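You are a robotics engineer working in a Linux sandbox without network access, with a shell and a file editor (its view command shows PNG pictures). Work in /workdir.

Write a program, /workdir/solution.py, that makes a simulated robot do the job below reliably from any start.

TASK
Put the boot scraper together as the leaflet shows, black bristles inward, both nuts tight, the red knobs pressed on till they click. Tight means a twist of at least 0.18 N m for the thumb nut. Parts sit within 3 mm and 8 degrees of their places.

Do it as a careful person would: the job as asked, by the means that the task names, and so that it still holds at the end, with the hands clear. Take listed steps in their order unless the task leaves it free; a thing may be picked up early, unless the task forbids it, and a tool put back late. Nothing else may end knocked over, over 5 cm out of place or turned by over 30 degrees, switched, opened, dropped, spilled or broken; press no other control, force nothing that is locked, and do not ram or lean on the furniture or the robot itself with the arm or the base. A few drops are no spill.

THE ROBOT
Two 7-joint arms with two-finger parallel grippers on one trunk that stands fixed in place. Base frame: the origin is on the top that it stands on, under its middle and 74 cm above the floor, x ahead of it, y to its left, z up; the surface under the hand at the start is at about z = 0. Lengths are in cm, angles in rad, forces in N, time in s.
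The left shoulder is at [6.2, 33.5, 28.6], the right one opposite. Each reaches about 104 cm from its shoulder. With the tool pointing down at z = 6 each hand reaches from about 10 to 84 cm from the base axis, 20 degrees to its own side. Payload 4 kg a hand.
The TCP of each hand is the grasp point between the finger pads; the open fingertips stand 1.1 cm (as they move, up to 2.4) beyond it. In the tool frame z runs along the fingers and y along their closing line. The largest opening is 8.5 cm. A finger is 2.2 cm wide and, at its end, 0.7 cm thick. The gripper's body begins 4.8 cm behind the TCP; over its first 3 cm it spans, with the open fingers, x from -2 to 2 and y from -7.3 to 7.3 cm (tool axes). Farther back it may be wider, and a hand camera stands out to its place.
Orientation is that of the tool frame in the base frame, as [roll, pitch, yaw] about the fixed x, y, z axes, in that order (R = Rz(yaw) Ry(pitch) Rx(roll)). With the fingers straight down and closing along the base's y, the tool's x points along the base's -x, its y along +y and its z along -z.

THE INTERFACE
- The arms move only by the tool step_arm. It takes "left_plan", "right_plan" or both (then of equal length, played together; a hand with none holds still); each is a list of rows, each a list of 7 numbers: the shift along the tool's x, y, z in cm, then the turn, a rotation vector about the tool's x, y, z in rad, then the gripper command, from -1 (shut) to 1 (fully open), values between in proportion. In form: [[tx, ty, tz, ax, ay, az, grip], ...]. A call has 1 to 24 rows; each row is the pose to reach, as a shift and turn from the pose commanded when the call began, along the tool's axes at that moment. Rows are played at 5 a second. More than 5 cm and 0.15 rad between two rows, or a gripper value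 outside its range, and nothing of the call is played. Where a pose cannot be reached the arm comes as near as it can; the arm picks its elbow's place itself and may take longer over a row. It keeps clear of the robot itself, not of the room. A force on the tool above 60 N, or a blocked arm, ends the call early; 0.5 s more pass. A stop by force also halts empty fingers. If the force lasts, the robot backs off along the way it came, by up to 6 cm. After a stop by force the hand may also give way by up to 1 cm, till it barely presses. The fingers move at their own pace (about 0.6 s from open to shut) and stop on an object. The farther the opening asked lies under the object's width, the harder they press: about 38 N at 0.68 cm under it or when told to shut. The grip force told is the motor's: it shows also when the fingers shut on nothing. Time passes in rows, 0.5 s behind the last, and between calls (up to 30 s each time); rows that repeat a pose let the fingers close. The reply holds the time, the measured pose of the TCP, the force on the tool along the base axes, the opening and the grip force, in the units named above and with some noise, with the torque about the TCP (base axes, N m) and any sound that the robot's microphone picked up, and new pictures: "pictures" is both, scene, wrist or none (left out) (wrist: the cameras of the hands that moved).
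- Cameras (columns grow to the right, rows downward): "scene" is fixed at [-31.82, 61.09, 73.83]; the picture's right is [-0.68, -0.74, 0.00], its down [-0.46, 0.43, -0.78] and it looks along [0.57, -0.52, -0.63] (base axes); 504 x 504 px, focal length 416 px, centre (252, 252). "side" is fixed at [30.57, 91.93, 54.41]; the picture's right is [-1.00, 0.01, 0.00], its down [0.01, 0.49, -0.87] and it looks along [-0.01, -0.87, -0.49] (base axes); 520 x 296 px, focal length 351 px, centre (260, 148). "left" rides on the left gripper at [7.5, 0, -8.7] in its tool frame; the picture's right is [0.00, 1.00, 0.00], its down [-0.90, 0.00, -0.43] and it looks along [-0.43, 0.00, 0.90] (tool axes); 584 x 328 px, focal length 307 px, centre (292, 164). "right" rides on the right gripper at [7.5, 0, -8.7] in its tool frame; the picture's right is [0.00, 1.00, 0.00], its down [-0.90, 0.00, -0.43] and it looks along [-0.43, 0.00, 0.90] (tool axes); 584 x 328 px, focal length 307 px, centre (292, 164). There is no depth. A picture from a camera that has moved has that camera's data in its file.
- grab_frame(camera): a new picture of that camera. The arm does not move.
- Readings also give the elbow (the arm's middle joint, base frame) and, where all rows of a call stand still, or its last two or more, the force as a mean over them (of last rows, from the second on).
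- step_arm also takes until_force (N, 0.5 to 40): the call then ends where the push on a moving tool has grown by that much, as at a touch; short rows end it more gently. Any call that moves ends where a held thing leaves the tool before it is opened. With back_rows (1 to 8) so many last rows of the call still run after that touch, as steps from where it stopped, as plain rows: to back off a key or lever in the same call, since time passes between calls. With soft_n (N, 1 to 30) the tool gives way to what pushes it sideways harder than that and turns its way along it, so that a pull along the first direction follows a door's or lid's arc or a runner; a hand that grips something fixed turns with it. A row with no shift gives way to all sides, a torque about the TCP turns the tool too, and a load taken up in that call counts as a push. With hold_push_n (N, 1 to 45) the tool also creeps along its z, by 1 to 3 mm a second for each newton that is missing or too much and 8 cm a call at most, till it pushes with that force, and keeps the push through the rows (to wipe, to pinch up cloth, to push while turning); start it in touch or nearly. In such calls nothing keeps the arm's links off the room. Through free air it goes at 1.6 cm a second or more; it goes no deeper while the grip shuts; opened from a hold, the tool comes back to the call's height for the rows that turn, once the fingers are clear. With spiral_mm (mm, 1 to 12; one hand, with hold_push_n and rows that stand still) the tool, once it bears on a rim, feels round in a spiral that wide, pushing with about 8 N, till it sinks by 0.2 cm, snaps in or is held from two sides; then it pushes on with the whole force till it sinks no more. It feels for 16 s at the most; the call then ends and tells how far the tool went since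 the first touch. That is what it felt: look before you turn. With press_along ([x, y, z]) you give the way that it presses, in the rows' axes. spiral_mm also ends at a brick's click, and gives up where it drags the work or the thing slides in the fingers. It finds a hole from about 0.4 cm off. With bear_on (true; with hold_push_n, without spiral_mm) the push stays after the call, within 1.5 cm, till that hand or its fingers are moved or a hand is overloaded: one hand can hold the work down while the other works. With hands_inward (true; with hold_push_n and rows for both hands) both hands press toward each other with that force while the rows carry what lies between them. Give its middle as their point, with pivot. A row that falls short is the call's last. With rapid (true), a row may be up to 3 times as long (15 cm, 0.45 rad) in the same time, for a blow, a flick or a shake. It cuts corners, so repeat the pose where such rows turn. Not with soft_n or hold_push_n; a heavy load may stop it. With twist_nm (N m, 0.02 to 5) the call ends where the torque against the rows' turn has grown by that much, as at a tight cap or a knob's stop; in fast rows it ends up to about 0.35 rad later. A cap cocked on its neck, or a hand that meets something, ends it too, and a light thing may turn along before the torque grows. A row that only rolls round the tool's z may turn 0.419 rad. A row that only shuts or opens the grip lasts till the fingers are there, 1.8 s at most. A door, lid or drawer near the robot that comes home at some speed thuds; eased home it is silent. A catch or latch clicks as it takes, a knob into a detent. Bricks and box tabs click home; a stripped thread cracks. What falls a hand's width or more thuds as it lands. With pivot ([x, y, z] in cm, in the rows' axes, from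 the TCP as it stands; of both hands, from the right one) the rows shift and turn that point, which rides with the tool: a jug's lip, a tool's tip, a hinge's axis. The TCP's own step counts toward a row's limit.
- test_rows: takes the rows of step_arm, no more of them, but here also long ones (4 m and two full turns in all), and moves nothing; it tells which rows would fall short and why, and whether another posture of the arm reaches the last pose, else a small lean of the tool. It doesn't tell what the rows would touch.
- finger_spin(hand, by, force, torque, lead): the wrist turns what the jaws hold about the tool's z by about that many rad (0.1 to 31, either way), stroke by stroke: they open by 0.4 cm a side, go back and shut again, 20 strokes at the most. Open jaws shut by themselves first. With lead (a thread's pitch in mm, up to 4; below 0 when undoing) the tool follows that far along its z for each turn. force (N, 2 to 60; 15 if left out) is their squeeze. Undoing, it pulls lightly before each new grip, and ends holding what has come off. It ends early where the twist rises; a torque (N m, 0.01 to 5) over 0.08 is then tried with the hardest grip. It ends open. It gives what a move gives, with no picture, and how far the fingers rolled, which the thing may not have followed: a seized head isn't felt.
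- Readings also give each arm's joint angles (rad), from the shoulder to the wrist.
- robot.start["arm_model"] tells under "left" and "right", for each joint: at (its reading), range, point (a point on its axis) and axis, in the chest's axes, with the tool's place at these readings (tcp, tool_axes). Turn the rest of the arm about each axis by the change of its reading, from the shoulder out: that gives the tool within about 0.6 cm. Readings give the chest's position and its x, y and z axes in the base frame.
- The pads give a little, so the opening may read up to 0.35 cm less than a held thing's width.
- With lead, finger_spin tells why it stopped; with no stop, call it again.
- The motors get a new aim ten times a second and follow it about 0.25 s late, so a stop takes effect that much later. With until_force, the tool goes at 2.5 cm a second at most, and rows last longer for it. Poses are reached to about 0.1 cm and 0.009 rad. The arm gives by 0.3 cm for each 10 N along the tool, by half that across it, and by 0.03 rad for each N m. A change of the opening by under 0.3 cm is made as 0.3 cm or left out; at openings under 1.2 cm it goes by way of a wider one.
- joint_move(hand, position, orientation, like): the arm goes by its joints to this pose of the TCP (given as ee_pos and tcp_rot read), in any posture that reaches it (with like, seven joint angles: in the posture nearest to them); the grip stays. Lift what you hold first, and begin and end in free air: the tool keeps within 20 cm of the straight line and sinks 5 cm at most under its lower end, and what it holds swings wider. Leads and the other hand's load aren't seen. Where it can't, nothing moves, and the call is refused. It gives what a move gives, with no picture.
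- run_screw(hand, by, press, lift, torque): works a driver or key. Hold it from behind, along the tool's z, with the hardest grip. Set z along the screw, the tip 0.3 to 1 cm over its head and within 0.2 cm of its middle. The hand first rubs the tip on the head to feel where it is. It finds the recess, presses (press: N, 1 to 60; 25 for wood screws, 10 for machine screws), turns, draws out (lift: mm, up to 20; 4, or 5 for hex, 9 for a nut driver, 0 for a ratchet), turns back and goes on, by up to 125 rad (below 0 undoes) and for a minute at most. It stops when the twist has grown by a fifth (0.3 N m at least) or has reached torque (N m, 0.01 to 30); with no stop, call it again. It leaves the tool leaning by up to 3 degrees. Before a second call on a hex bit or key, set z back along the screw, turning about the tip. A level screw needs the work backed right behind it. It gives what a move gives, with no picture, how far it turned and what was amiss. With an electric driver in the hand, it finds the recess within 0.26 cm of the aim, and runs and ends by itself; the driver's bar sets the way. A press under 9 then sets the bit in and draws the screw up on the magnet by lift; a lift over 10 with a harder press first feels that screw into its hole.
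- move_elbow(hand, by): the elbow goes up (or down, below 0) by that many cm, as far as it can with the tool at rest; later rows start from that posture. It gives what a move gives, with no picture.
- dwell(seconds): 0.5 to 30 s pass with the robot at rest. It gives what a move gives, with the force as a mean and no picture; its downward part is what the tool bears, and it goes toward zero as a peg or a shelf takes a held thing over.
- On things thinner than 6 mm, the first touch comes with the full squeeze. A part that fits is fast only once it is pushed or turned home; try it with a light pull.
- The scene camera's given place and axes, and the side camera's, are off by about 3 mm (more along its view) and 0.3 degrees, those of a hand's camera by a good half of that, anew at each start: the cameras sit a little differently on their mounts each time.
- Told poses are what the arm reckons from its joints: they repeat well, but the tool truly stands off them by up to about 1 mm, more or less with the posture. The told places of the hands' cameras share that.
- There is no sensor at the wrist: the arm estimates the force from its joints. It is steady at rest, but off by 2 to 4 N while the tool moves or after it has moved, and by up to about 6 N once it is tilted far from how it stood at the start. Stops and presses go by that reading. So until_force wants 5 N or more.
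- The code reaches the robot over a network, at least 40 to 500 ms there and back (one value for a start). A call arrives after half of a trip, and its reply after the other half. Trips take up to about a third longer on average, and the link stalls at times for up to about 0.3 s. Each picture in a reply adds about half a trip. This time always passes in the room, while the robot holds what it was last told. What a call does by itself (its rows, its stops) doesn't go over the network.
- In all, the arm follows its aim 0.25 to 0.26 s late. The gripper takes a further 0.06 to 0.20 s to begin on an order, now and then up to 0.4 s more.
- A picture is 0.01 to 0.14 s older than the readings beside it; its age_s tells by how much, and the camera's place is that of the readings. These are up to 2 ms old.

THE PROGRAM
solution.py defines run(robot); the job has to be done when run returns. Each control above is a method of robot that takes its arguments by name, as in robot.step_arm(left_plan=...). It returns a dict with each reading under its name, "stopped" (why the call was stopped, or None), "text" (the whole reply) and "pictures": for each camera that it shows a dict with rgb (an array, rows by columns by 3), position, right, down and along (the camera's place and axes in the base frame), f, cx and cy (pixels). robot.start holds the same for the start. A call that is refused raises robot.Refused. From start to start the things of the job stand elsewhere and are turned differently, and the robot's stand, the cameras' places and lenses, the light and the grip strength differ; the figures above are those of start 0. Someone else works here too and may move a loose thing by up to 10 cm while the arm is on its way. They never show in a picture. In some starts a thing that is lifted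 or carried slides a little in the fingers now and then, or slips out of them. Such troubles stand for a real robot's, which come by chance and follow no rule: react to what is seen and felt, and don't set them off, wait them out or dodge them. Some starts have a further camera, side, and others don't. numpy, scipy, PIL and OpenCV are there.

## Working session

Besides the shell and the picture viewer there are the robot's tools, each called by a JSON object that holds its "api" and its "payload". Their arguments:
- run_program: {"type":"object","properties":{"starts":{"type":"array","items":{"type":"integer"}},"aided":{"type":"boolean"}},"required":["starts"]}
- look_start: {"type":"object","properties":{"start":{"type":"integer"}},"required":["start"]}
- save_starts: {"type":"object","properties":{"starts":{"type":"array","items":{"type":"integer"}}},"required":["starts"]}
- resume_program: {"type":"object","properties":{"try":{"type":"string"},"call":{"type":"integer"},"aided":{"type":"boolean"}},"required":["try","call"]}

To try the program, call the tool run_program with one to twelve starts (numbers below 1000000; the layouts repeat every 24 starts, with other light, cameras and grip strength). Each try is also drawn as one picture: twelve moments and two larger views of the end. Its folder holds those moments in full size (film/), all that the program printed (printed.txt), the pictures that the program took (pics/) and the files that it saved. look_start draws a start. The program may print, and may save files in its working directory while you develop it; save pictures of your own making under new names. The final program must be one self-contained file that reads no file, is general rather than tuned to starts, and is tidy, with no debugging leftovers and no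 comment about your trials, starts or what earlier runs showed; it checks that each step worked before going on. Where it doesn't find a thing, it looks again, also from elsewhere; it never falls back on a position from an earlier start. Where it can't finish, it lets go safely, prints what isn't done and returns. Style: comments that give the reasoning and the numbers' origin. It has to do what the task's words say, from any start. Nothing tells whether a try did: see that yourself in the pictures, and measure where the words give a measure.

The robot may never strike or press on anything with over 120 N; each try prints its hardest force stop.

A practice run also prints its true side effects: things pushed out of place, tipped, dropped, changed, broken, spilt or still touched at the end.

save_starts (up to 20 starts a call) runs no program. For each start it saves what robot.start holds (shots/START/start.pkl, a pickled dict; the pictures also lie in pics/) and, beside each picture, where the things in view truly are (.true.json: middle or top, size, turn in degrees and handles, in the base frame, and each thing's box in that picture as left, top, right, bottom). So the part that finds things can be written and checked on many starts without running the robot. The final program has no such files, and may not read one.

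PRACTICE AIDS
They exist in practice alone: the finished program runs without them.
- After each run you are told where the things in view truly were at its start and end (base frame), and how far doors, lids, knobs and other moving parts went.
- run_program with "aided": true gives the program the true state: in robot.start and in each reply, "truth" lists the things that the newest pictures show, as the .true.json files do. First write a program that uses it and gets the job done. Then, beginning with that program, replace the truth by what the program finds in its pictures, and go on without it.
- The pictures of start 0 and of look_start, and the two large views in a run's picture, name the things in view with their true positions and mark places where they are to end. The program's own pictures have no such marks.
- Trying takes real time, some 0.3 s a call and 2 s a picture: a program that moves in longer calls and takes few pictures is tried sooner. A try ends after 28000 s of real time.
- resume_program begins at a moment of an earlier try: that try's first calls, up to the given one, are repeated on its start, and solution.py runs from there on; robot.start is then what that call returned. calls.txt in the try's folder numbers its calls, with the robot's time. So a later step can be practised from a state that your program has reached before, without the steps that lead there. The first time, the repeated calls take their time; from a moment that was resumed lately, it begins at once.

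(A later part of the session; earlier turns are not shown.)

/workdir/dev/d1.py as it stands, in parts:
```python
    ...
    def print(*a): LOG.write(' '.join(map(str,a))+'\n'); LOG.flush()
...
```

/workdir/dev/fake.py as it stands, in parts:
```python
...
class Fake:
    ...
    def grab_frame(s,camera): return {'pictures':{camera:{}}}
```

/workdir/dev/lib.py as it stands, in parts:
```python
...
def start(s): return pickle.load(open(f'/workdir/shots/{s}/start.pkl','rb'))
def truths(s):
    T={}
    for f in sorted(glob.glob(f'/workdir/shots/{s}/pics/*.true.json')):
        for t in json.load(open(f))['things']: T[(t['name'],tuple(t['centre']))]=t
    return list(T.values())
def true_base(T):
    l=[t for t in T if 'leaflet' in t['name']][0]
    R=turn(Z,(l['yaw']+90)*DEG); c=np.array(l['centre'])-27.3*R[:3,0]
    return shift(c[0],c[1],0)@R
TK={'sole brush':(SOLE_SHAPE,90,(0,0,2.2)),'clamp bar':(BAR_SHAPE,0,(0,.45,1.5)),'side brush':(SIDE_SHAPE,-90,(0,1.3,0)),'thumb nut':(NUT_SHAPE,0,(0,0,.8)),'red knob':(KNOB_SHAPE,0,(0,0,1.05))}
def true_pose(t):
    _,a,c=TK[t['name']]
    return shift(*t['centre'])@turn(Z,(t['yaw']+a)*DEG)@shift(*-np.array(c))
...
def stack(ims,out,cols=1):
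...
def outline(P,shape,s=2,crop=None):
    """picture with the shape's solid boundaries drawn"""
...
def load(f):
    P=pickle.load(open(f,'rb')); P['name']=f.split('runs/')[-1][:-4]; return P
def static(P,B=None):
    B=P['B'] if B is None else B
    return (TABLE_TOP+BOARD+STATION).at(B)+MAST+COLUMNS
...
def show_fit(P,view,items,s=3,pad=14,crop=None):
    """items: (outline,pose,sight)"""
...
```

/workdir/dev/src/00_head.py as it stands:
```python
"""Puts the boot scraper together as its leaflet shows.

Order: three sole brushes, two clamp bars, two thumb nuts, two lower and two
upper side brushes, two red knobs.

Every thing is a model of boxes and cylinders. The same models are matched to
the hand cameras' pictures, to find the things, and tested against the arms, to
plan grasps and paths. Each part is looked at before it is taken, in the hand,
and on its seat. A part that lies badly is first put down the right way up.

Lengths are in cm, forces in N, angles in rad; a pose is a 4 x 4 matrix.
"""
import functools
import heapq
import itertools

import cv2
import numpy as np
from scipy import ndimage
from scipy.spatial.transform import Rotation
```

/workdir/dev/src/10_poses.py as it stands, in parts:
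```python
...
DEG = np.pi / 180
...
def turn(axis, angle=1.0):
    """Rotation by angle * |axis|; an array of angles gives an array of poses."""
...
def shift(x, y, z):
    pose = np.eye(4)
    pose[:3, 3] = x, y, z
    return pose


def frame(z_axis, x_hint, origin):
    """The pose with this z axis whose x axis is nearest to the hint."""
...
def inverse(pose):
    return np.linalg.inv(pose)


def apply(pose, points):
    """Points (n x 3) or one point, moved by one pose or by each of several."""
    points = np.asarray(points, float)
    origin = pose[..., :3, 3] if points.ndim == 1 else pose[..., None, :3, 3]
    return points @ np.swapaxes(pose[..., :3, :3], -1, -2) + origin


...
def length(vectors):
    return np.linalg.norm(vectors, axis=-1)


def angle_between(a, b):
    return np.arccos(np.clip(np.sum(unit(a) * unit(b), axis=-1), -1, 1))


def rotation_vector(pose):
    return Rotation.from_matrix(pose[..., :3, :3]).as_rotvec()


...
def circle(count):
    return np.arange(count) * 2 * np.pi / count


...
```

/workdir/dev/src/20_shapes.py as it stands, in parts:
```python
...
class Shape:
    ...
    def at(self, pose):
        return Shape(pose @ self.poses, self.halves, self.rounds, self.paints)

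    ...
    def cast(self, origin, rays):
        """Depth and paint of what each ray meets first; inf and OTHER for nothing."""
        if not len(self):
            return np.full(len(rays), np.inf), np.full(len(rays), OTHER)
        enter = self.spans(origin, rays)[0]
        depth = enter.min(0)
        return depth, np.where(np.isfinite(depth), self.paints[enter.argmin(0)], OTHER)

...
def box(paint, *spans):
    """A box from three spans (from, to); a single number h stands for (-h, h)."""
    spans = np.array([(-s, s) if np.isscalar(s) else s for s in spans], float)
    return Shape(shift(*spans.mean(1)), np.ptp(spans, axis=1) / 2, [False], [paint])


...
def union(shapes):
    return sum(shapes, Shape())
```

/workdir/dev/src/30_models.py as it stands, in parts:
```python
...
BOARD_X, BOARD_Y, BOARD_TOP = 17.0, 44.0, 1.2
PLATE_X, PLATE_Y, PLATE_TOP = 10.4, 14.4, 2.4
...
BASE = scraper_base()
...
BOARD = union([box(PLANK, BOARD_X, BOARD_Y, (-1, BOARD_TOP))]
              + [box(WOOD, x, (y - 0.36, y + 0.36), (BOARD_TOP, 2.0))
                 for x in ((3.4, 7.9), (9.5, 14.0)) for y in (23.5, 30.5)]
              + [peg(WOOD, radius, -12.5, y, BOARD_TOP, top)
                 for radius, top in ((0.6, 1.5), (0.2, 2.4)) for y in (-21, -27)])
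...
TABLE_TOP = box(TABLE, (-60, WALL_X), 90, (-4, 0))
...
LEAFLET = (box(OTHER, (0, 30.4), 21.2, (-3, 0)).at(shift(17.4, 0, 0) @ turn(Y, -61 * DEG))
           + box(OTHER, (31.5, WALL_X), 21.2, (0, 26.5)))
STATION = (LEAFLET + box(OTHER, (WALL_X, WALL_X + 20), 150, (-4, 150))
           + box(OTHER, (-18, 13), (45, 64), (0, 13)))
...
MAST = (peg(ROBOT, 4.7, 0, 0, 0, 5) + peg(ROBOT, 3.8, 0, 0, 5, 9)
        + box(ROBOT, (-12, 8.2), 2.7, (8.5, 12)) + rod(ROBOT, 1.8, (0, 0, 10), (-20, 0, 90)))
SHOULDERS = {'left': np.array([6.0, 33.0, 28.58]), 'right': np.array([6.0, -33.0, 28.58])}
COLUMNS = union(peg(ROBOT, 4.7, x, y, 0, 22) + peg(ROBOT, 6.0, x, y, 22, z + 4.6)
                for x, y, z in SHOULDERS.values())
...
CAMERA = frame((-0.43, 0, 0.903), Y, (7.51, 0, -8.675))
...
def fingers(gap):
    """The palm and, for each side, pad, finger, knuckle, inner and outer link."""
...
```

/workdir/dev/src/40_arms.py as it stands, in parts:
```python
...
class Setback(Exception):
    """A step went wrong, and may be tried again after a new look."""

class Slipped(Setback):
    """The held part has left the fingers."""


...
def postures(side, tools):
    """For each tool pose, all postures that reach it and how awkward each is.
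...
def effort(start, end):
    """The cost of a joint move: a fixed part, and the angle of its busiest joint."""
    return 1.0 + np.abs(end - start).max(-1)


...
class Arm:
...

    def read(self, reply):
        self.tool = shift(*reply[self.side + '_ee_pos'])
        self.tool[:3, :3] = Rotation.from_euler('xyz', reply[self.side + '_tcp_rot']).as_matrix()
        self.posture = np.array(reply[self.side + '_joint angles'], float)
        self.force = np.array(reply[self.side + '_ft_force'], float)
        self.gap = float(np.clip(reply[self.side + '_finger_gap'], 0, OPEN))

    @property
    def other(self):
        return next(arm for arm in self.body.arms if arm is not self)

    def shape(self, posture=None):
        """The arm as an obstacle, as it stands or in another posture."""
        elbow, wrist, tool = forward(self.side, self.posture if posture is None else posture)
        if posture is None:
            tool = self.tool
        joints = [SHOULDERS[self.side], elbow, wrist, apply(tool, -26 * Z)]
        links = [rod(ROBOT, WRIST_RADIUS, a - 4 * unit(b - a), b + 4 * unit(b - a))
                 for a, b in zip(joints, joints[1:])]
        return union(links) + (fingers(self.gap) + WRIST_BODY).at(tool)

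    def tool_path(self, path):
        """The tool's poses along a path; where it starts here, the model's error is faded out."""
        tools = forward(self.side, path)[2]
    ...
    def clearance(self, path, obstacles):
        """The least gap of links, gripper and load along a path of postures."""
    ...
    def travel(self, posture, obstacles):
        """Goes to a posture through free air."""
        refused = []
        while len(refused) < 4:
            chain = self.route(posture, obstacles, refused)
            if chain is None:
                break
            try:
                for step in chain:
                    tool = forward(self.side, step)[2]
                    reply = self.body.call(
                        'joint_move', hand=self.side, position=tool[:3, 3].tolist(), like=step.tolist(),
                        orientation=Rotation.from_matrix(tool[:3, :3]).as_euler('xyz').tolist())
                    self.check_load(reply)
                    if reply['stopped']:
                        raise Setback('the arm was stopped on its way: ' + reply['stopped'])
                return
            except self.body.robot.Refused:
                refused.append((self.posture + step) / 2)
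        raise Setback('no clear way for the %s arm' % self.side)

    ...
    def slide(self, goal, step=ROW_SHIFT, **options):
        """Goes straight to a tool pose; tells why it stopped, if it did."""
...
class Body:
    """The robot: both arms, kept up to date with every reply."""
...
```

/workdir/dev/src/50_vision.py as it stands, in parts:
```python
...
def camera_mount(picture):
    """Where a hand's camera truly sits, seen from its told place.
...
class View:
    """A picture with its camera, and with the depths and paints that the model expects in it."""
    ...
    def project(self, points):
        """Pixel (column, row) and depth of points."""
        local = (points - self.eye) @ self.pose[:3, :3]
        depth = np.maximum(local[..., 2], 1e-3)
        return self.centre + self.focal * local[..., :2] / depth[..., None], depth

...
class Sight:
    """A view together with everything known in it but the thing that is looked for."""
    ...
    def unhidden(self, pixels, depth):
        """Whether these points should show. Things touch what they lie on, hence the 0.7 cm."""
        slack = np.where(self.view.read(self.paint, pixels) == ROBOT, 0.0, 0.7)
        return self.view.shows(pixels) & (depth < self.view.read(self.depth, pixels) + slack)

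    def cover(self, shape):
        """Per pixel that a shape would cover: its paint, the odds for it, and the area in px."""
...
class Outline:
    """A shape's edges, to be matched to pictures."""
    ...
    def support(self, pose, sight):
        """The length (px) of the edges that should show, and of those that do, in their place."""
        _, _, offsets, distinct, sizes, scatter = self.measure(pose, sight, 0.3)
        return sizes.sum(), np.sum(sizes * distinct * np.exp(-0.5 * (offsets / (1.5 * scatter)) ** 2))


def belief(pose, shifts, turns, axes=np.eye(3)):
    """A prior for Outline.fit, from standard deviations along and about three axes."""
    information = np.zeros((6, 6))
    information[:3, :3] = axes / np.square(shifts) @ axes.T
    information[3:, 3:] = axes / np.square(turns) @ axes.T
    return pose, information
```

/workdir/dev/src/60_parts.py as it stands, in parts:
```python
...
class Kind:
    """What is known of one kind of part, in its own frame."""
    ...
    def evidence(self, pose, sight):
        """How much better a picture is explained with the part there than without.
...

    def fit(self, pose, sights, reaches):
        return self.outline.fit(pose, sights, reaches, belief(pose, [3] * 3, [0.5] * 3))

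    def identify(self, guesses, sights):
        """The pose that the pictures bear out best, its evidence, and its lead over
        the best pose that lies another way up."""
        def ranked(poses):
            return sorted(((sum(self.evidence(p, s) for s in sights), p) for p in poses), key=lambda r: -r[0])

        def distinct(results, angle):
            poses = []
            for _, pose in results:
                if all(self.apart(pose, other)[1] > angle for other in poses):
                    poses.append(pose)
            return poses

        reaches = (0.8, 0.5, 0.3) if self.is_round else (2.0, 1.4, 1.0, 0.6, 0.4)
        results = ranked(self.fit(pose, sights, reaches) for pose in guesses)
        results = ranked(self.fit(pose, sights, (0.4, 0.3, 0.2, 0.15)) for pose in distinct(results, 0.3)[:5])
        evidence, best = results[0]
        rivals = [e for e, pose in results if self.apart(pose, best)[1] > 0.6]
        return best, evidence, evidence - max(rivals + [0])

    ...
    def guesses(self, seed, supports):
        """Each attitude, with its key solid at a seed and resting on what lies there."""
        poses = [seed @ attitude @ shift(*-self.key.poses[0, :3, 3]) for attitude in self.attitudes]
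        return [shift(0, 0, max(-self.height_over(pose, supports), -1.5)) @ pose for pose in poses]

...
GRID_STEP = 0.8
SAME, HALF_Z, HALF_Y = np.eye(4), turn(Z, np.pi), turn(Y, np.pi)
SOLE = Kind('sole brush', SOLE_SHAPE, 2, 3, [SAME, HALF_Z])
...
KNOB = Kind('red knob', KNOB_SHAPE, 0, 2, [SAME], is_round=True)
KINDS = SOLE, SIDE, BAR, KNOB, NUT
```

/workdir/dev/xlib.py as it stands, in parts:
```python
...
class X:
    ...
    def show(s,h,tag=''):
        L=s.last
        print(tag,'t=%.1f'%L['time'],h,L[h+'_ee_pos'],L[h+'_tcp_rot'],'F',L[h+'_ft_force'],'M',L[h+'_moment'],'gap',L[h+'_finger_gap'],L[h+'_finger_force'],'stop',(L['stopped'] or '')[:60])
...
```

```bash
cd /workdir && cat > dev/src/70_scene.py <<'E'

# ------------------------------------------------------------------ scene

BASE_OUTLINE, BOARD_OUTLINE = Outline(BASE, 0.6), Outline(BASE + BOARD[:1], 1.5)


def upright_belief(pose, sideways, height):
    """The prior for the scraper's base, which stands flat on the table."""
    return belief(pose, (sideways, sideways, height), (0.003, 0.003, sideways / 15))


def find_base(views):
    """The scraper's frame from these views, or None."""
    sights = [Sight(view) for view in views]
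    grid = np.moveaxis(np.mgrid[0:100, -80:80, PLATE_TOP:PLATE_TOP + 0.5], 0, -1)[:, :, 0]
    green = 0
    for sight in sights:
        pixels, depth = sight.view.project(grid)
        odds = np.minimum(sight.view.odds(GREEN, OTHER, pixels), sight.view.odds(GREEN, ROBOT, pixels))
        green += np.clip(odds, -1, 1) * sight.unhidden(pixels, depth)
    # The plate is a green rectangle with a 4 cm border that isn't green.
    cells, results = np.moveaxis(np.mgrid[-23:24, -23:24], 0, -1), []
    for heading in circle(72)[:36]:
        out = (np.abs(cells @ turn(Z, heading)[:2, :2]) - (PLATE_X, PLATE_Y)).max(-1)
        kernel = np.select([out < 0, out < 4], [1.0, -0.5])
        merit = cv2.filter2D(green.astype(np.float32), -1, kernel, borderType=cv2.BORDER_CONSTANT)
        x, y, _ = grid.reshape(-1, 3)[merit.argmax()]
        results.append((merit.max(), shift(x, y, 0) @ turn(Z, heading)))
    base = max(results, key=lambda result: result[0])[1]
    base = BOARD_OUTLINE.fit(base, sights, (3, 2, 1.5, 1, 0.7), upright_belief(base, 4, 0.05))
    odds = np.concatenate([sight.cover(BASE[:1].at(base))[1] for sight in sights])
    if len(odds) < 300 or odds.mean() < 0:
        return None

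    def leaflet_shows(pose):
        """The base looks the same both ways round. The leaflet is bright and full of
        print, and neither it nor the wall can be where the robot is."""
        if STATION.at(pose).clearance((MAST + COLUMNS).poses[:, :3, 3]) < 2:
            return -np.inf
        face, total = pose @ LEAFLET.poses[0], 0
        for sight in sights:
            grey = sight.view.tone.mean(-1)
            detail = cv2.GaussianBlur(np.abs(grey - cv2.GaussianBlur(grey, (0, 0), 2)), (0, 0), 1)
            paper = (detail > 0.25) & (cv2.dilate(grey, np.ones((5, 5))) > np.percentile(grey, 75))
            pixels, depth = sight.view.project(apply(face, np.mgrid[-13:14, -19:20, 1.5:2].reshape(3, -1).T))
            shows = sight.unhidden(pixels, depth) & ((sight.view.eye - face[:3, 3]) @ face[:3, 2] > 0)
            total += np.sum((sight.view.read(paper, pixels) - 0.35) * shows)
        return total

    return max(base, base @ HALF_Z, key=leaflet_shows)


class Part:
    def __init__(self, kind, pose):
        self.kind, self.pose = kind, pose
        self.seat = None  # in the scraper's frame, once the part is on it

    @property
    def shape(self):
        return self.kind.shape.at(self.pose)

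    @property
    def middle(self):
        return self.kind.middle(self.pose)


class Scene:
    """Where everything is, and the looking that keeps this true."""

    def __init__(self, body):
        self.body, self.parts = body, []
        for arm in body.arms:
            arm.mount = camera_mount(body.robot.start['pictures'][arm.side])
        self.base = self.first_sight_of_base()
        for arm in body.arms:
            arm.rest = self.rest_posture(arm)

    def first_sight_of_base(self):
        """From the fixed cameras; if the arms hide it, they rise and the hands' cameras help."""
        pictures = dict(self.body.robot.start['pictures'])
        for _ in range(3):
            around = MAST + COLUMNS + union(arm.shape() for arm in self.body.arms) + box(TABLE, 70, 60, (-4, 0))
            base = find_base([View(picture, around) for picture in pictures.values()])
            if base is not None:
                return base
            for arm in self.body.arms:
                arm.slide(shift(-5, 0, 10) @ arm.tool)
            pictures = {name: self.body.robot.grab_frame(camera=name)['pictures'][name] for name in pictures}
        raise Setback("the scraper's base wasn't found")

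    def rest_posture(self, arm):
        """The hand hangs 40 cm over the table, as far to its own side as the wall allows."""
        for bearing in np.arange(60, -61, -10) * DEG * np.sign(SHOULDERS[arm.side][1]):
            tool = shift(*SHOULDERS[arm.side][:2], 40) @ turn(Z, bearing) @ shift(32, 0, 0) @ turn(X, np.pi)
            options, costs = postures(arm.side, tool[None])
            posture = options[0, costs[0].argmin()]
            if arm.clearance(posture[None], self.fixtures()) >= 3:
                return posture
        return arm.posture

    def fixtures(self):
        return (TABLE_TOP + BOARD + STATION).at(self.base) + MAST + COLUMNS

    def things(self, but=None):
        return BASE.at(self.base) + union(part.shape for part in self.parts if part is not but)

    def supports(self, but=None):
        return (TABLE_TOP + BOARD).at(self.base) + self.things(but)

    def obstacles(self, arm, but=None):
        """All that this arm must keep clear of, with the other arm at rest."""
        return self.fixtures() + self.things(but) + arm.other.shape(arm.other.rest)

    def loose(self, kind):
        return [part for part in self.parts if part.kind is kind and part.seat is None]

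    def missing(self, kind):
        return kind.count - sum(part.kind is kind for part in self.parts)

    def park(self, arm):
        if not arm.is_resting:
            arm.travel(arm.rest, self.fixtures() + self.things() + arm.other.shape())

    def go(self, arm, posture, but=None):
        self.park(arm.other)
        arm.travel(posture, self.obstacles(arm, but))

    def view(self, arm):
        """A new picture from this hand."""
        picture = self.body.robot.grab_frame(camera=arm.side)['pictures'][arm.side]
        return View(picture, self.fixtures() + arm.shape() + arm.other.shape(), arm.mount)

    def look_at(self, target, distance, slant, earlier=(), but=None):
        """Takes a picture of a place, from about this slant and away from the earlier eyes."""
        outward = np.array([Z] + [apply(turn(Z, bearing) @ turn(Y, tilt * DEG), Z)
                                  for tilt in (15, 30, 45) for bearing in circle(12)])
        # The target is put 6 degrees above the picture's middle, well clear of the fingers.
        cameras = np.array([frame(-out, X, target + distance * out) @ turn(Z, circle(12)) for out in outward])
        tools = cameras.reshape(-1, 4, 4) @ turn(X, -6 * DEG) @ inverse(CAMERA)
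        around = np.r_[[target], target + 1.5 * apply(turn(Z, circle(6)), X)]
        blockers = self.fixtures() + self.things(but)
        hidden = [np.mean(blockers.cast(eye, around - eye)[0] < 0.9) for eye in target + distance * outward]
        wish = 4 * np.abs(angle_between(outward, Z) - slant) + 15 * np.array(hidden)
        for view in earlier:
            wish += 12 * np.maximum(0.75 - angle_between(outward, view.eye - target), 0)
        wish = np.repeat(wish, 12) + 6 * np.maximum(angle_between(tools[:, :3, 2], -Z) - 0.5, 0)
        choices = []
        for arm in self.body.arms:
            options, costs = postures(arm.side, tools)
            costs = costs + effort(arm.posture, options) + wish[:, None] + arm.reluctance(target)
            choices += [(c.min(), arm, q[c.argmin()]) for q, c in zip(options, costs) if np.isfinite(c.min())]
        obstacles = {arm: self.obstacles(arm) for arm in self.body.arms}
        clear = ((arm, posture) for _, arm, posture in sorted(choices, key=lambda choice: choice[0])
                 if arm.clearance(posture[None], obstacles[arm]) >= 2.5)
        for arm, posture in itertools.islice(clear, 6):
            try:
                self.go(arm, posture)
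                return self.view(arm)
            except NoWay:
                continue
        raise NoWay('no place to look from')

    def sights(self, views, place, but=None):
        """The views that show a place, with all that is known in them but one part."""
        others = self.things(but)
        return [Sight(view, others) for view in views if view.shows(view.project(place)[0], -20)]

    def survey(self):
        """Finds all loose parts anew: along the board first, then round it till none is missing."""
        self.parts = [part for part in self.parts if part.seat is not None]
        rounds = [[(-4, y, 0.1) for y in (36, 18, 0, -20, -40)],
                  [(-20, -44, 0.4), (8, -30, 0.5), (-20, -20, 0.4)],
                  [(-20, 10, 0.4), (8, 24, 0.5), (-18, 36, 0.4)],
                  [(0, 0, 0.6), (-8, -30, 0.7), (-8, 28, 0.7)]]
        # Till the parts are found, the arms keep over a block as high as a brush stands.
        self.parts.append(Part(UNSEEN, self.base))
        views = []
        for places in rounds:
            for x, y, slant in places:
                with contextlib.suppress(NoWay):
                    views.append(self.look_at(apply(self.base, (x, y, 2)), 42, slant))
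            self.parts = [part for part in self.parts if part.seat is not None]
            others = self.things()[len(BASE):]
            self.base = BASE_OUTLINE.fit(self.base, [Sight(view, others) for view in views],
                                         (1.2, 0.8, 0.5, 0.3, 0.2), upright_belief(self.base, 2, 0.001))
            self.find_parts(views)
            if not any(self.missing(kind) for kind in KINDS):
                return

    def find_parts(self, views):
        """Adds the missing parts that these views show."""
        heights, xs, ys = np.mgrid[1:9:1.5, -34:23:GRID_STEP, -58:50:GRID_STEP]
        grid = apply(self.base, np.stack([xs, ys, heights], -1))
        for kind in KINDS:
            others = self.things()
            seeds = kind.seeds([Sight(view, others) for view in views], self.base, grid)
            for seed in itertools.islice(seeds, self.missing(kind) + 4):
                sights = self.sights(views, seed[:3, 3])
                if not self.missing(kind) or not sights:
                    break
                pose, _ = kind.identify(kind.guesses(seed, self.supports()), sights)
                # Allow for the errors of a distant view before ruling out an overlap.
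                solid = self.fixtures() + others + union(part.shape for part in self.loose(kind))
                if kind.shows(pose, sights) and solid.clearance(kind.middle(pose)[None]) > -0.3:
                    self.parts.append(Part(kind, pose))
        self.refresh(views, 1.0)

    def refresh(self, views, doubt, but=None):
        """Fits the loose parts again, each among the others, and tells whether all are still there."""
        all_there = True
        for part in self.parts:
            sights = self.sights(views, part.middle, part) if part.seat is None and part is not but else []
            if any(part.kind.is_gone(part.pose, sight) for sight in sights):
                all_there = False
            elif sights:
                part.pose = part.kind.outline.fit(part.pose, sights, (0.6, 0.4, 0.25), belief(
                    part.pose, [doubt] * 3, [doubt / part.kind.outline.radius] * 3))
        return all_there

    def examine(self, part):
        """Looks at a part closely, from two or more sides, till it is clear how it lies."""
        kind, views = part.kind, []
        while len(views) < 5:
            views.append(self.look_at(part.middle, 21 if kind.is_round else 25, 0.5, views, part))
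            if len(views) < 2:
                continue
            sights = self.sights(views, part.middle, part)
            seed = frame(Z, part.pose[:3, 0], apply(part.pose, kind.key.poses[0, :3, 3]))
            part.pose, lead = kind.identify([part.pose] + kind.guesses(seed, self.supports(part)), sights)
            if (not kind.shows(part.pose, sights) or any(kind.is_gone(part.pose, s) for s in sights)
                    or not self.refresh(views, 0.2, part)):
                raise Setback("a part isn't where it was")
            if lead > 15:
                return
E
python3 - <<'E'
p='/workdir/dev/src/60_parts.py'; s=open(p).read()
s=s.replace('''        """The pose that the pictures bear out best, its evidence, and its lead over
        the best pose that lies another way up."""''','''        """The pose that the pictures bear out best, and its lead in evidence over the
        best pose that lies another way up."""''')
s=s.replace("return best, evidence, evidence - max(rivals + [0])","return best, evidence - max(rivals + [0])")
s=s.replace('''    def fit(self, pose, sights, reaches):''','''    def key_odds(self, pose, sight):
        """The odds for the key paint, per pixel that should have it."""
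        paint, odds, _ = sight.cover(self.shape.at(pose))
        return odds[paint == self.key.paints[0]]

    def shows(self, pose, sights):
        """Whether the part is there: most of its edges are, and its key paint."""
        expected, found = np.sum([self.outline.support(pose, sight) for sight in sights], 0)
        odds = np.concatenate([self.key_odds(pose, sight) for sight in sights])
        return expected > 30 and found > 0.45 * expected and odds.sum() > 0

    def is_gone(self, pose, sight):
        """Whether a picture that should show the part well shows something else instead."""
        odds = self.key_odds(pose, sight)
        return len(odds) > 200 and odds.mean() < -0.7

    def fit(self, pose, sights, reaches):''')
s=s.replace("KINDS = SOLE","UNSEEN = Kind('unseen parts', box(OTHER, (-26, BOARD_X), 50, (0, 1)).at(shift(0, 0, 7)), 0, 0, [SAME])\nKINDS = SOLE") if 0 else s
open(p,'w').write(s)
p='/workdir/dev/src/70_scene.py'; s=open(p).read()
s=s.replace("""        # Till the parts are found, the arms keep over a block as high as a brush stands.
        self.parts.append(Part(UNSEEN, self.base))
""","")
open(p,'w').write(s)
p='/workdir/dev/src/40_arms.py'; s=open(p).read()
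s=s.replace('''class Slipped(Setback):''','''class NoWay(Setback):
    """No clear path leads there."""


class Slipped(Setback):''')
s=s.replace("raise Setback('no clear way for","raise NoWay('no clear way for")
s=s.replace('''    def shape(self, posture=None):''','''    @property
    def is_resting(self):
        return np.abs(self.posture - self.rest)[:6].max() < 0.1

    def reluctance(self, place):
        """The cost of using this arm there: it may be far off, and the other must make way."""
        return 0.12 * length(place - SHOULDERS[self.side]) + (0 if self.other.is_resting else 3)

    def shape(self, posture=None):''')
open(p,'w').write(s)
p='/workdir/dev/src/00_head.py'; s=open(p).read()
s=s.replace("import functools","import contextlib\nimport functools")
open(p,'w').write(s)
E
cat > tmp/t11.py <<'E'
import sys,time; sys.path.insert(0,'/workdir/dev')
from lib import *
class R: pass
for s in range(int(sys.argv[1]),24,2):
    S=start(s); B=true_base(truths(s)); r=R(); r.start=S; body=Body(r); out=[]
    around = MAST + COLUMNS + union(arm.shape() for arm in body.arms) + box(TABLE, 70, 60, (-4, 0))
    V={k:View(p,around) for k,p in S['pictures'].items()}
    for keys in (V,['scene','left','right']):
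        b=find_base([V[k] for k in keys])
        out.append(None if b is None else np.r_[(b-B)[:2,3],rotation_vector(inverse(B)@b)[2]/DEG].round(1))
    print(s,*out)
E
python3 tmp/t11.py 0 > tmp/o1 2>&1 & python3 tmp/t11.py 1 > tmp/o2 2>&1; wait; paste tmp/o1 tmp/o2
```

```text
0 [-0.   0.3  0. ] [-0.1  0.3  0. ]	1 [ 0.2 -0.2 -0. ] [ 0.2 -0.2 -0. ]
2 [ 0.2 -0.  -0.1] [ 0.2 -0.  -0.1]	3 [-0.3  0.2 -0.4] [-0.3  0.2 -0.4]
4 [-0.2  0.2  0.1] [-0.2  0.2  0. ]	5 [-0.2 -0.3  0.1] [-0.1 -0.3  0.1]
6 [ 0.1 -0.   0.2] [ 0.1 -0.   0. ]	7 [-0.1 -0.1  0.2] [-0.1 -0.1  0.2]
8 [ 0.1 -0.2  0.2] [ 0.1 -0.2  0.2]	9 [-0.1 -0.1 -0. ] [-0.1 -0.  -0. ]
10 [0.  0.1 0. ] [0.  0.1 0. ]	11 [-0.  0.  0.] [0.1 0.1 0. ]
12 [ 0.  -0.1  0.2] [-0.  -0.1  0.3]	13 [-0.  -0.1  0.3] [-0.1 -0.   0.2]
14 [-0.1 -0.1  0.2] [-0.1 -0.1  0.2]	15 [-0.1  0.1 -0.3] [-0.1  0.1 -0.3]
16 [-0.1  0.   0. ] [-0.1  0.   0. ]	17 [0.  0.  0.1] [0. 0. 0.]
18 [-0.2  0.   0.2] [-0.2  0.   0.2]	19 [ 0.  -0.   0.1] [ 0.  -0.   0.1]
20 [-0.   0.3 -0.1] [-0.   0.3 -0.1]	21 [ 0.1  0.3 -0.1] [ 0.1  0.3 -0.1]
22 [-0.1  0.1 -0. ] [-0.1  0.1 -0. ]	23 [ 0.1  0.3 -0. ] [ 0.1  0.3 -0.1]
```

```bash
cd /workdir && cat > tmp/t6.py <<'E'
import sys,time; sys.path.insert(0,'/workdir/dev')
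from lib import *
class R: pass
def views_of(run,tags):
    Ps=[load(f) for f in sorted(glob.glob(run+'/*.pkl'))]; M={}
    for P in Ps:
        if P['side'] not in M: M[P['side']]=camera_mount(P)
    Ps=[P for P in Ps if any(t in P['name'] for t in tags)]; V=[]
    for P in Ps:
        r=R(); r.start=P['read']; V.append(View(P,static(P)+union(a.shape() for a in Body(r).arms),M[P['side']]))
    return Ps,V
def truth_cmp(kind,pose,T):
    c=apply(pose,TK[kind.name][2]); t=min([t for t in T if t['name']==kind.name],key=lambda t:length(c-t['centre']))
    tilt=angle_between(pose[:3,2],Z)/DEG
    if kind is SIDE: tilt=min(tilt,180-tilt)
    return c-t['centre'],tilt,t['tilt']
def stub(B):
    sc=Scene.__new__(Scene); sc.base=B; sc.parts=[]; return sc
if __name__=='__main__':
  for run in sorted(glob.glob('/workdir/runs/01[12]_*'))[int(sys.argv[1])::2]:
    Ps,V=views_of(run,['survey']); B=Ps[0]['B']; T=Ps[0]['all']; t0=time.time(); sc=stub(B)
    sc.find_parts(V); print(run[-11:],len(V),'missing',[sc.missing(k) for k in KINDS],'time %.0f'%(time.time()-t0))
    for p in sc.parts:
        d,tilt,tt=truth_cmp(p.kind,p.pose,T); ok=length(d)<.5 and abs(tilt-tt)<(20 if p.kind.is_round else 6)
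        if not ok: print('   *',p.kind.name[:7],len(sc.sights(V,p.middle)),d.round(2),'%.0f/%d'%(tilt,tt))
    Ps,V=views_of(run,['nut','knob','side','clamp','sole'])
    for tgt,grp in itertools.groupby(zip(Ps,V),key=lambda x:tuple(x[0]['target'])):
        views=[g[1] for g in grp]; part=min(sc.parts,key=lambda p:length(p.middle-tgt)); kind=part.kind
        if length(part.middle-tgt)>2: continue
        line='     '+kind.name[:7]
        for n in range(2,len(views)+1):
            t0=time.time(); sights=sc.sights(views[:n],part.middle,part)
            seed = frame(Z, part.pose[:3, 0], apply(part.pose, kind.key.poses[0, :3, 3]))
            pose,lead=kind.identify([part.pose] + kind.guesses(seed, sc.supports(part)), sights)
            d,tilt,tt=truth_cmp(kind,pose,T); e,f=np.sum([kind.outline.support(pose,s) for s in sights],0)
            line+=' | %s %.0f/%d lead %.0f r %.2f %s'%(d.round(2),tilt,tt,lead,f/e,'' if kind.shows(pose,sights) and not any(kind.is_gone(pose,s) for s in sights) else 'GONE')
        part.pose=pose; print(line,'' if sc.refresh(views,.2,part) else 'OTHERS GONE')
    pickle.dump([(p.kind.name,p.pose) for p in sc.parts],open('/workdir/tmp/fit_%s.pkl'%run.split('start')[1],'wb'))
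E
python3 tmp/t6.py 0 > tmp/o1 2>&1 & python3 tmp/t6.py 1 > tmp/o2 2>&1; wait; cat tmp/o1 tmp/o2
```

```text
/011_start0 5 missing [0, 0, 0, 0, 0] time 7
   * sole br 3 [-0.07  0.13 -0.13] 9/0
     thumb n | [ 0.01  0.03 -0.06] 3/0 lead 47 r 0.84  | [ 0.02  0.01 -0.1 ] 2/0 lead 70 r 0.84  
     red kno | [ 0.03  0.02 -0.42] 176/0 lead 8 r 0.64  | [ 0.03  0.01 -0.09] 2/0 lead 31 r 0.53  
     side br | [-0.01 -0.01 -0.09] 0/0 lead 1045 r 0.87  
     clamp b | [-0.05 -0.06 -0.12] 0/0 lead 102 r 0.81  
     sole br | [-0.04 -0.09 -0.16] 92/92 lead 1617 r 0.91  
/011_start2 5 missing [0, 0, 0, 0, 0] time 8
   * side br 1 [-15.26 -18.52   7.01] 66/0
   * red kno 5 [ 0.19 -0.2  -0.44] 1/0
   * red kno 4 [ 0.17 -0.21 -0.48] 13/0
   * thumb n 1 [ 1.19 -0.06  2.08] 58/25
     thumb n | [ 0.01  0.02 -0.14] 61/59 lead 50 r 0.77  | [ 0.01  0.03 -0.12] 60/59 lead 94 r 0.76  OTHERS GONE
     side br | [-0.01  0.02 -0.1 ] 0/0 lead 1070 r 0.86  OTHERS GONE
     clamp b | [ 0.14  0.08 -0.07] 1/0 lead 111 r 0.76  
     sole br | [ 0.06  0.18 -0.61] 0/0 lead 525 r 0.81  
/012_start1 5 missing [0, 1, 0, 0, 0] time 6
   * sole br 2 [-0.91 -2.21  4.11] 19/0
   * sole br 3 [-0.45  0.81 -1.96] 15/0
     thumb n | [ 0.02  0.02 -0.05] 12/12 lead 34 r 0.90  | [ 0.01  0.01 -0.05] 13/12 lead 50 r 0.88  OTHERS GONE
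     red kno | [ 0.01 -0.02 -0.08] 2/0 lead 24 r 0.57  | [ 0.01 -0.01 -0.08] 1/0 lead 32 r 0.55  
     side br | [ 0.   -0.07 -0.1 ] 15/15 lead 1594 r 0.92  OTHERS GONE
     clamp b | [-0.05  0.04 -0.04] 0/0 lead 389 r 0.83  OTHERS GONE
     sole br | [ 0.12  0.28 -0.22] 10/0 lead 483 r 0.63  
012_start18 5 missing [0, 0, 0, 0, 0] time 7
     thumb n | [-0.05  0.05 -0.14] 52/55 lead 65 r 0.81  | [-0.04  0.04 -0.13] 53/55 lead 108 r 0.80  
     thumb n | [-0.07 -0.01 -0.15] 1/0 lead 46 r 0.90  | [-0.06 -0.03 -0.14] 1/0 lead 71 r 0.90  
     side br | [-0.03  0.09 -0.06] 14/13 lead 1275 r 0.85  
     clamp b | [-0.17 -0.04 -0.19] 0/0 lead 83 r 0.79  
     sole br | [-0.07  0.09  0.08] 2/0 lead 431 r 0.72  
012_start23 5 missing [0, 0, 0, 0, 0] time 8
   * sole br 3 [-0.59 -0.12  0.27] 3/0
   * red kno 2 [ 0.28 -0.08 -0.12] 141/41
     red kno | [ 0.12 -0.05 -0.08] 41/41 lead 12 r 0.61  | [ 0.11 -0.05 -0.1 ] 41/41 lead 23 r 0.59  
     thumb n | [ 0.03 -0.01 -0.03] 2/0 lead 45 r 0.93  | [ 0.03 -0.01 -0.03] 1/0 lead 69 r 0.92  
     side br | [ 0.05 -0.01 -0.02] 1/0 lead 1270 r 0.89  
     clamp b | [-0.09 -0.02 -0.04] 0/0 lead 105 r 0.83  
     sole br | [-0.11  0.01 -0.12] 90/90 lead 1806 r 0.90  
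/012_start6 5 missing [0, 0, 0, 0, 0] time 7
   * side br 1 [-6.99 -7.54 23.14] 71/0
   * side br 1 [ -7.4  -16.53  -0.51] 21/0
   * red kno 2 [ 0.24  0.05 -0.3 ] 145/35
     red kno | [-0.02  0.09 -0.06] 34/35 lead 13 r 0.61  | [ 0.01  0.09 -0.1 ] 35/35 lead 11 r 0.58  OTHERS GONE
     thumb n | [ 0.03  0.1  -0.09] 2/0 lead 42 r 0.85  | [ 0.03  0.09 -0.07] 1/0 lead 68 r 0.85  
     clamp b | [ 0.06 -0.03 -0.23] 0/0 lead 81 r 0.80  
     sole br | [ 0.06  0.32 -0.44] 12/6 lead 838 r 0.65  
011_start14 4 missing [0, 3, 0, 0, 0] time 6
   * sole br 4 [-0.17 -0.04 -0.31] 15/8
   * sole br 3 [-0.57  0.36 -0.64] 5/0
   * sole br 3 [-0.34  0.11  0.93] 12/0
   * red kno 2 [ 0.02 -0.47 -0.79] 13/0
   * thumb n 3 [ 0.04 -0.26 -0.59] 2/0
   * thumb n 4 [ 0.11 -0.14 -0.65] 14/0
     red kno | [ 0.05 -0.05 -0.18] 179/180 lead 35 r 0.86  | [ 0.07 -0.08 -0.18] 179/180 lead 47 r 0.83  
     thumb n | [ 0.07 -0.03 -0.1 ] 3/0 lead 58 r 0.86  | [ 0.03 -0.   -0.15] 2/0 lead 78 r 0.86  
     clamp b | [ 0.08  0.06 -0.09] 0/0 lead 84 r 0.78  
     sole br | [ 0.12 -0.11  0.28] 3/8 lead 538 r 0.67  
011_start22 4 missing [0, 2, 0, 0, 1] time 5
   * sole br 2 [-0.07  0.07 -0.74] 5/0
   * side br 2 [28.15 23.42  3.48] 42/0
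   * red kno 1 [0.28 0.27 0.59] 3/0
   * thumb n 2 [-0.47 -0.12 -0.81] 23/0
     red kno 
     clamp b | [-0.03  0.06 -0.15] 0/0 lead 143 r 0.82  OTHERS GONE
     sole br | [-0.07  0.35 -0.26] 13/6 lead 865 r 0.68  OTHERS GONE
012_start14 5 missing [0, 0, 0, 0, 0] time 9
   * sole br 5 [-0.23 -0.1  -0.41] 19/8
   * sole br 4 [-0.55  0.54 -0.44] 9/0
   * sole br 4 [-0.24  0.13  0.92] 15/0
   * side br 2 [-0.77  0.15  0.65] 3/12
   * side br 1 [ -5.14 -11.49  19.77] 72/0
   * side br 1 [-26.18 -16.47   5.02] 71/0
     red kno | [-0.08 -0.04 -0.08] 177/180 lead 37 r 0.87  | [-0.05 -0.04 -0.07] 178/180 lead 54 r 0.84  
     thumb n | [-0.09  0.03 -0.04] 2/0 lead 44 r 0.90  | [-0.07  0.02 -0.04] 0/0 lead 68 r 0.87  
     side br | [-0.06  0.03 -0.05] 12/12 lead 1511 r 0.93  
     clamp b | [ 0.1   0.07 -0.11] 0/0 lead 141 r 0.75  
     sole br | [ 0.1  -0.07  0.19] 3/8 lead 540 r 0.67  
012_start22 5 missing [0, 0, 0, 0, 0] time 5
   * sole br 2 [-0.24  0.23 -2.23] 10/0
   * side br 1 [-10.34  -6.09  16.15] 67/12
   * thumb n 1 [0.98 0.25 1.68] 137/90
     thumb n | [ 0.14 -0.04  0.48] 99/90 lead 10 r 0.36 GONE | [0.17 0.03 0.58] 98/90 lead 13 r 0.38 GONE 
     red kno | [ 0.05 -0.   -0.03] 87/87 lead 36 r 0.76  | [ 0.07 -0.01  0.03] 87/87 lead 36 r 0.68  
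     clamp b | [-0.03  0.06 -0.15] 0/0 lead 159 r 0.83  
     sole br | [ 0.01  0.07 -0.08] 6/6 lead 553 r 0.84  
/012_start5 5 missing [0, 0, 0, 0, 0] time 9
   * sole br 4 [-0.43  0.12 -0.82] 11/0
   * sole br 4 [-0.08  0.32  0.06] 8/0
   * side br 1 [-18.43 -15.06  12.79] 71/0
     red kno | [-0.    0.08 -0.08] 89/90 lead 52 r 0.83  | [ 0.    0.07 -0.1 ] 89/90 lead 67 r 0.77  
     thumb n | [-0.02  0.04 -0.15] 2/0 lead 47 r 0.87  | [ 0.02  0.03 -0.09] 1/0 lead 68 r 0.81  
     side br | [ 0.    0.05 -0.01] 0/0 lead 969 r 0.93  
     clamp b | [-0.    0.09  0.04] 0/0 lead 158 r 0.80  
     sole br | [-0.18  0.22 -0.54] 1/0 lead 894 r 0.78  
/012_start7 5 missing [0, 0, 0, 0, 0] time 6
   * sole br 4 [ 0.05  0.27 -0.34] 13/0
   * red kno 2 [0.23 0.26 0.43] 14/0
     thumb n | [-0.01  0.04  0.07] 2/0 lead 55 r 0.92  | [-0.03  0.05  0.08] 1/0 lead 72 r 0.88  
     red kno | [-0.02  0.06 -0.01] 2/0 lead 33 r 0.62  | [-0.04  0.07 -0.07] 0/0 lead 43 r 0.58  
     side br | [-0.11  0.04 -0.06] 0/0 lead 274 r 0.92  
     clamp b | [-0.13 -0.11 -0.05] 0/0 lead 313 r 0.77  
     sole br | [-0.33  0.02 -0.07] 24/17 lead 1259 r 0.72  
```

```bash
cd /workdir && cat > tmp/t7.py <<'E'
import sys,time; sys.path.insert(0,'/workdir/tmp')
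from t6 import *
ims=[]
for run in ('012_start1','011_start2'):
    Ps,V=views_of('/workdir/runs/'+run,['sole'])
    t=[t for t in Ps[0]['all'] if np.allclose(t['centre'],Ps[0]['target'])][0]
    oth=BASE.at(Ps[0]['B'])+union(TK[u['name']][0].at(true_pose(u)) for u in Ps[0]['all'] if u is not t)
    S=[Sight(v,oth) for v in V]; T=true_pose(t)
    seed = frame(Z, T[:3, 0], apply(T, SOLE.key.poses[0, :3, 3]))
    for name,p in(('true',T),('fit from true',SOLE.fit(T,S,(.4,.3,.2,.15))),('wide',SOLE.fit(T,S,(2,1.4,1,.6,.4,.4,.3,.2,.15)))):
        print(run,name,[round(SOLE.evidence(p,s)) for s in S],[np.round(SOLE.outline.support(p,s)) for s in S],truth_cmp(SOLE,p,[t]))
    for P,v,s in zip(Ps,V,S):
        ims.append(show_fit(P,v,[(SOLE.outline,p,s)],3))
stack(ims,'/workdir/tmp/a.png',2)
E
python3 tmp/t7.py
```

```text
012_start1 true [726, 922] [array([1031.,  780.]), array([1043.,  867.])] (array([0., 0., 0.]), np.float64(0.00011459665254114654), 0)
012_start1 fit from true [722, 946] [array([1031.,  777.]), array([1036.,  883.])] (array([ 0.007, -0.026, -0.022]), np.float64(0.46254396306947065), 0)
012_start1 wide [555, 718] [array([1030.,  495.]), array([1156.,  691.])] (array([-0.245,  0.127,  0.374]), np.float64(12.170434684217835), 0)
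011_start2 true [662, 975] [array([941., 568.]), array([1051.,  709.])] (array([0., 0., 0.]), np.float64(0.00011459665254114654), 0)
011_start2 fit from true [704, 1061] [array([922., 693.]), array([1007.,  868.])] (array([ 0.062,  0.184, -0.608]), np.float64(0.45305402565441405), 0)
011_start2 wide [705, 1054] [array([922., 695.]), array([989., 846.])] (array([ 0.061,  0.184, -0.611]), np.float64(0.45402802430854144), 0)
```

View /workdir/tmp/a.png

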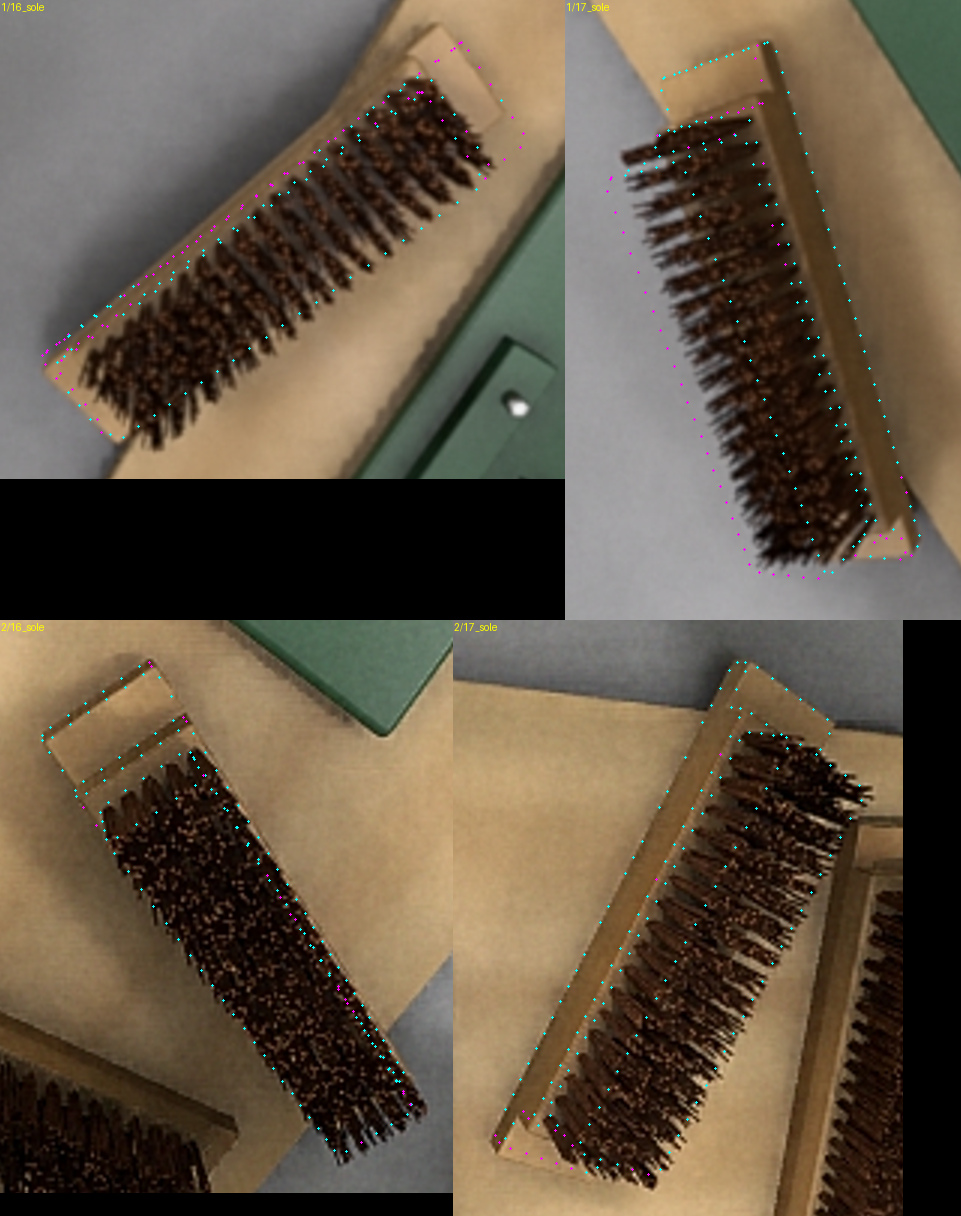

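```bash
cd /workdir && cat > tmp/t7.py <<'E'
import sys,time; sys.path.insert(0,'/workdir/tmp')
from t6 import *
ims=[]
for run in ('011_start2','012_start5'):
    Ps,V=views_of('/workdir/runs/'+run,['sole'])
    t=[t for t in Ps[0]['all'] if np.allclose(t['centre'],Ps[0]['target'])][0]
    oth=BASE.at(Ps[0]['B'])+union(TK[u['name']][0].at(true_pose(u)) for u in Ps[0]['all'] if u is not t)
    S=[Sight(v,oth) for v in V]; T=true_pose(t); print(t,[ (v.eye,P['age_s']) for v,P in zip(V,Ps)])
    for P,v,s in zip(Ps,V,S):
        ims.append(show_fit(P,v,[(SOLE.outline,T,s)],3))
stack(ims,'/workdir/tmp/a.png',4)
E
python3 tmp/t7.py
```

```text
{'name': 'sole brush', 'centre': [23.1, 31.6, 3.4], 'size': [3.2, 14.9, 4.4], 'yaw': -113.0, 'tilt': 0, 'foot_top_z': [1.2, 5.6]} [(array([33.824, 25.381, 24.681]), 0.05), (array([16.958, 20.838, 24.694]), 0.02)]
{'name': 'sole brush', 'centre': [18.0, 3.2, 3.4], 'size': [3.2, 14.9, 4.4], 'yaw': 168.0, 'tilt': 0, 'foot_top_z': [1.2, 5.6]} [(array([18.063, -9.131, 24.852]), 0.034), (array([30.411,  3.281, 24.831]), 0.017)]
```

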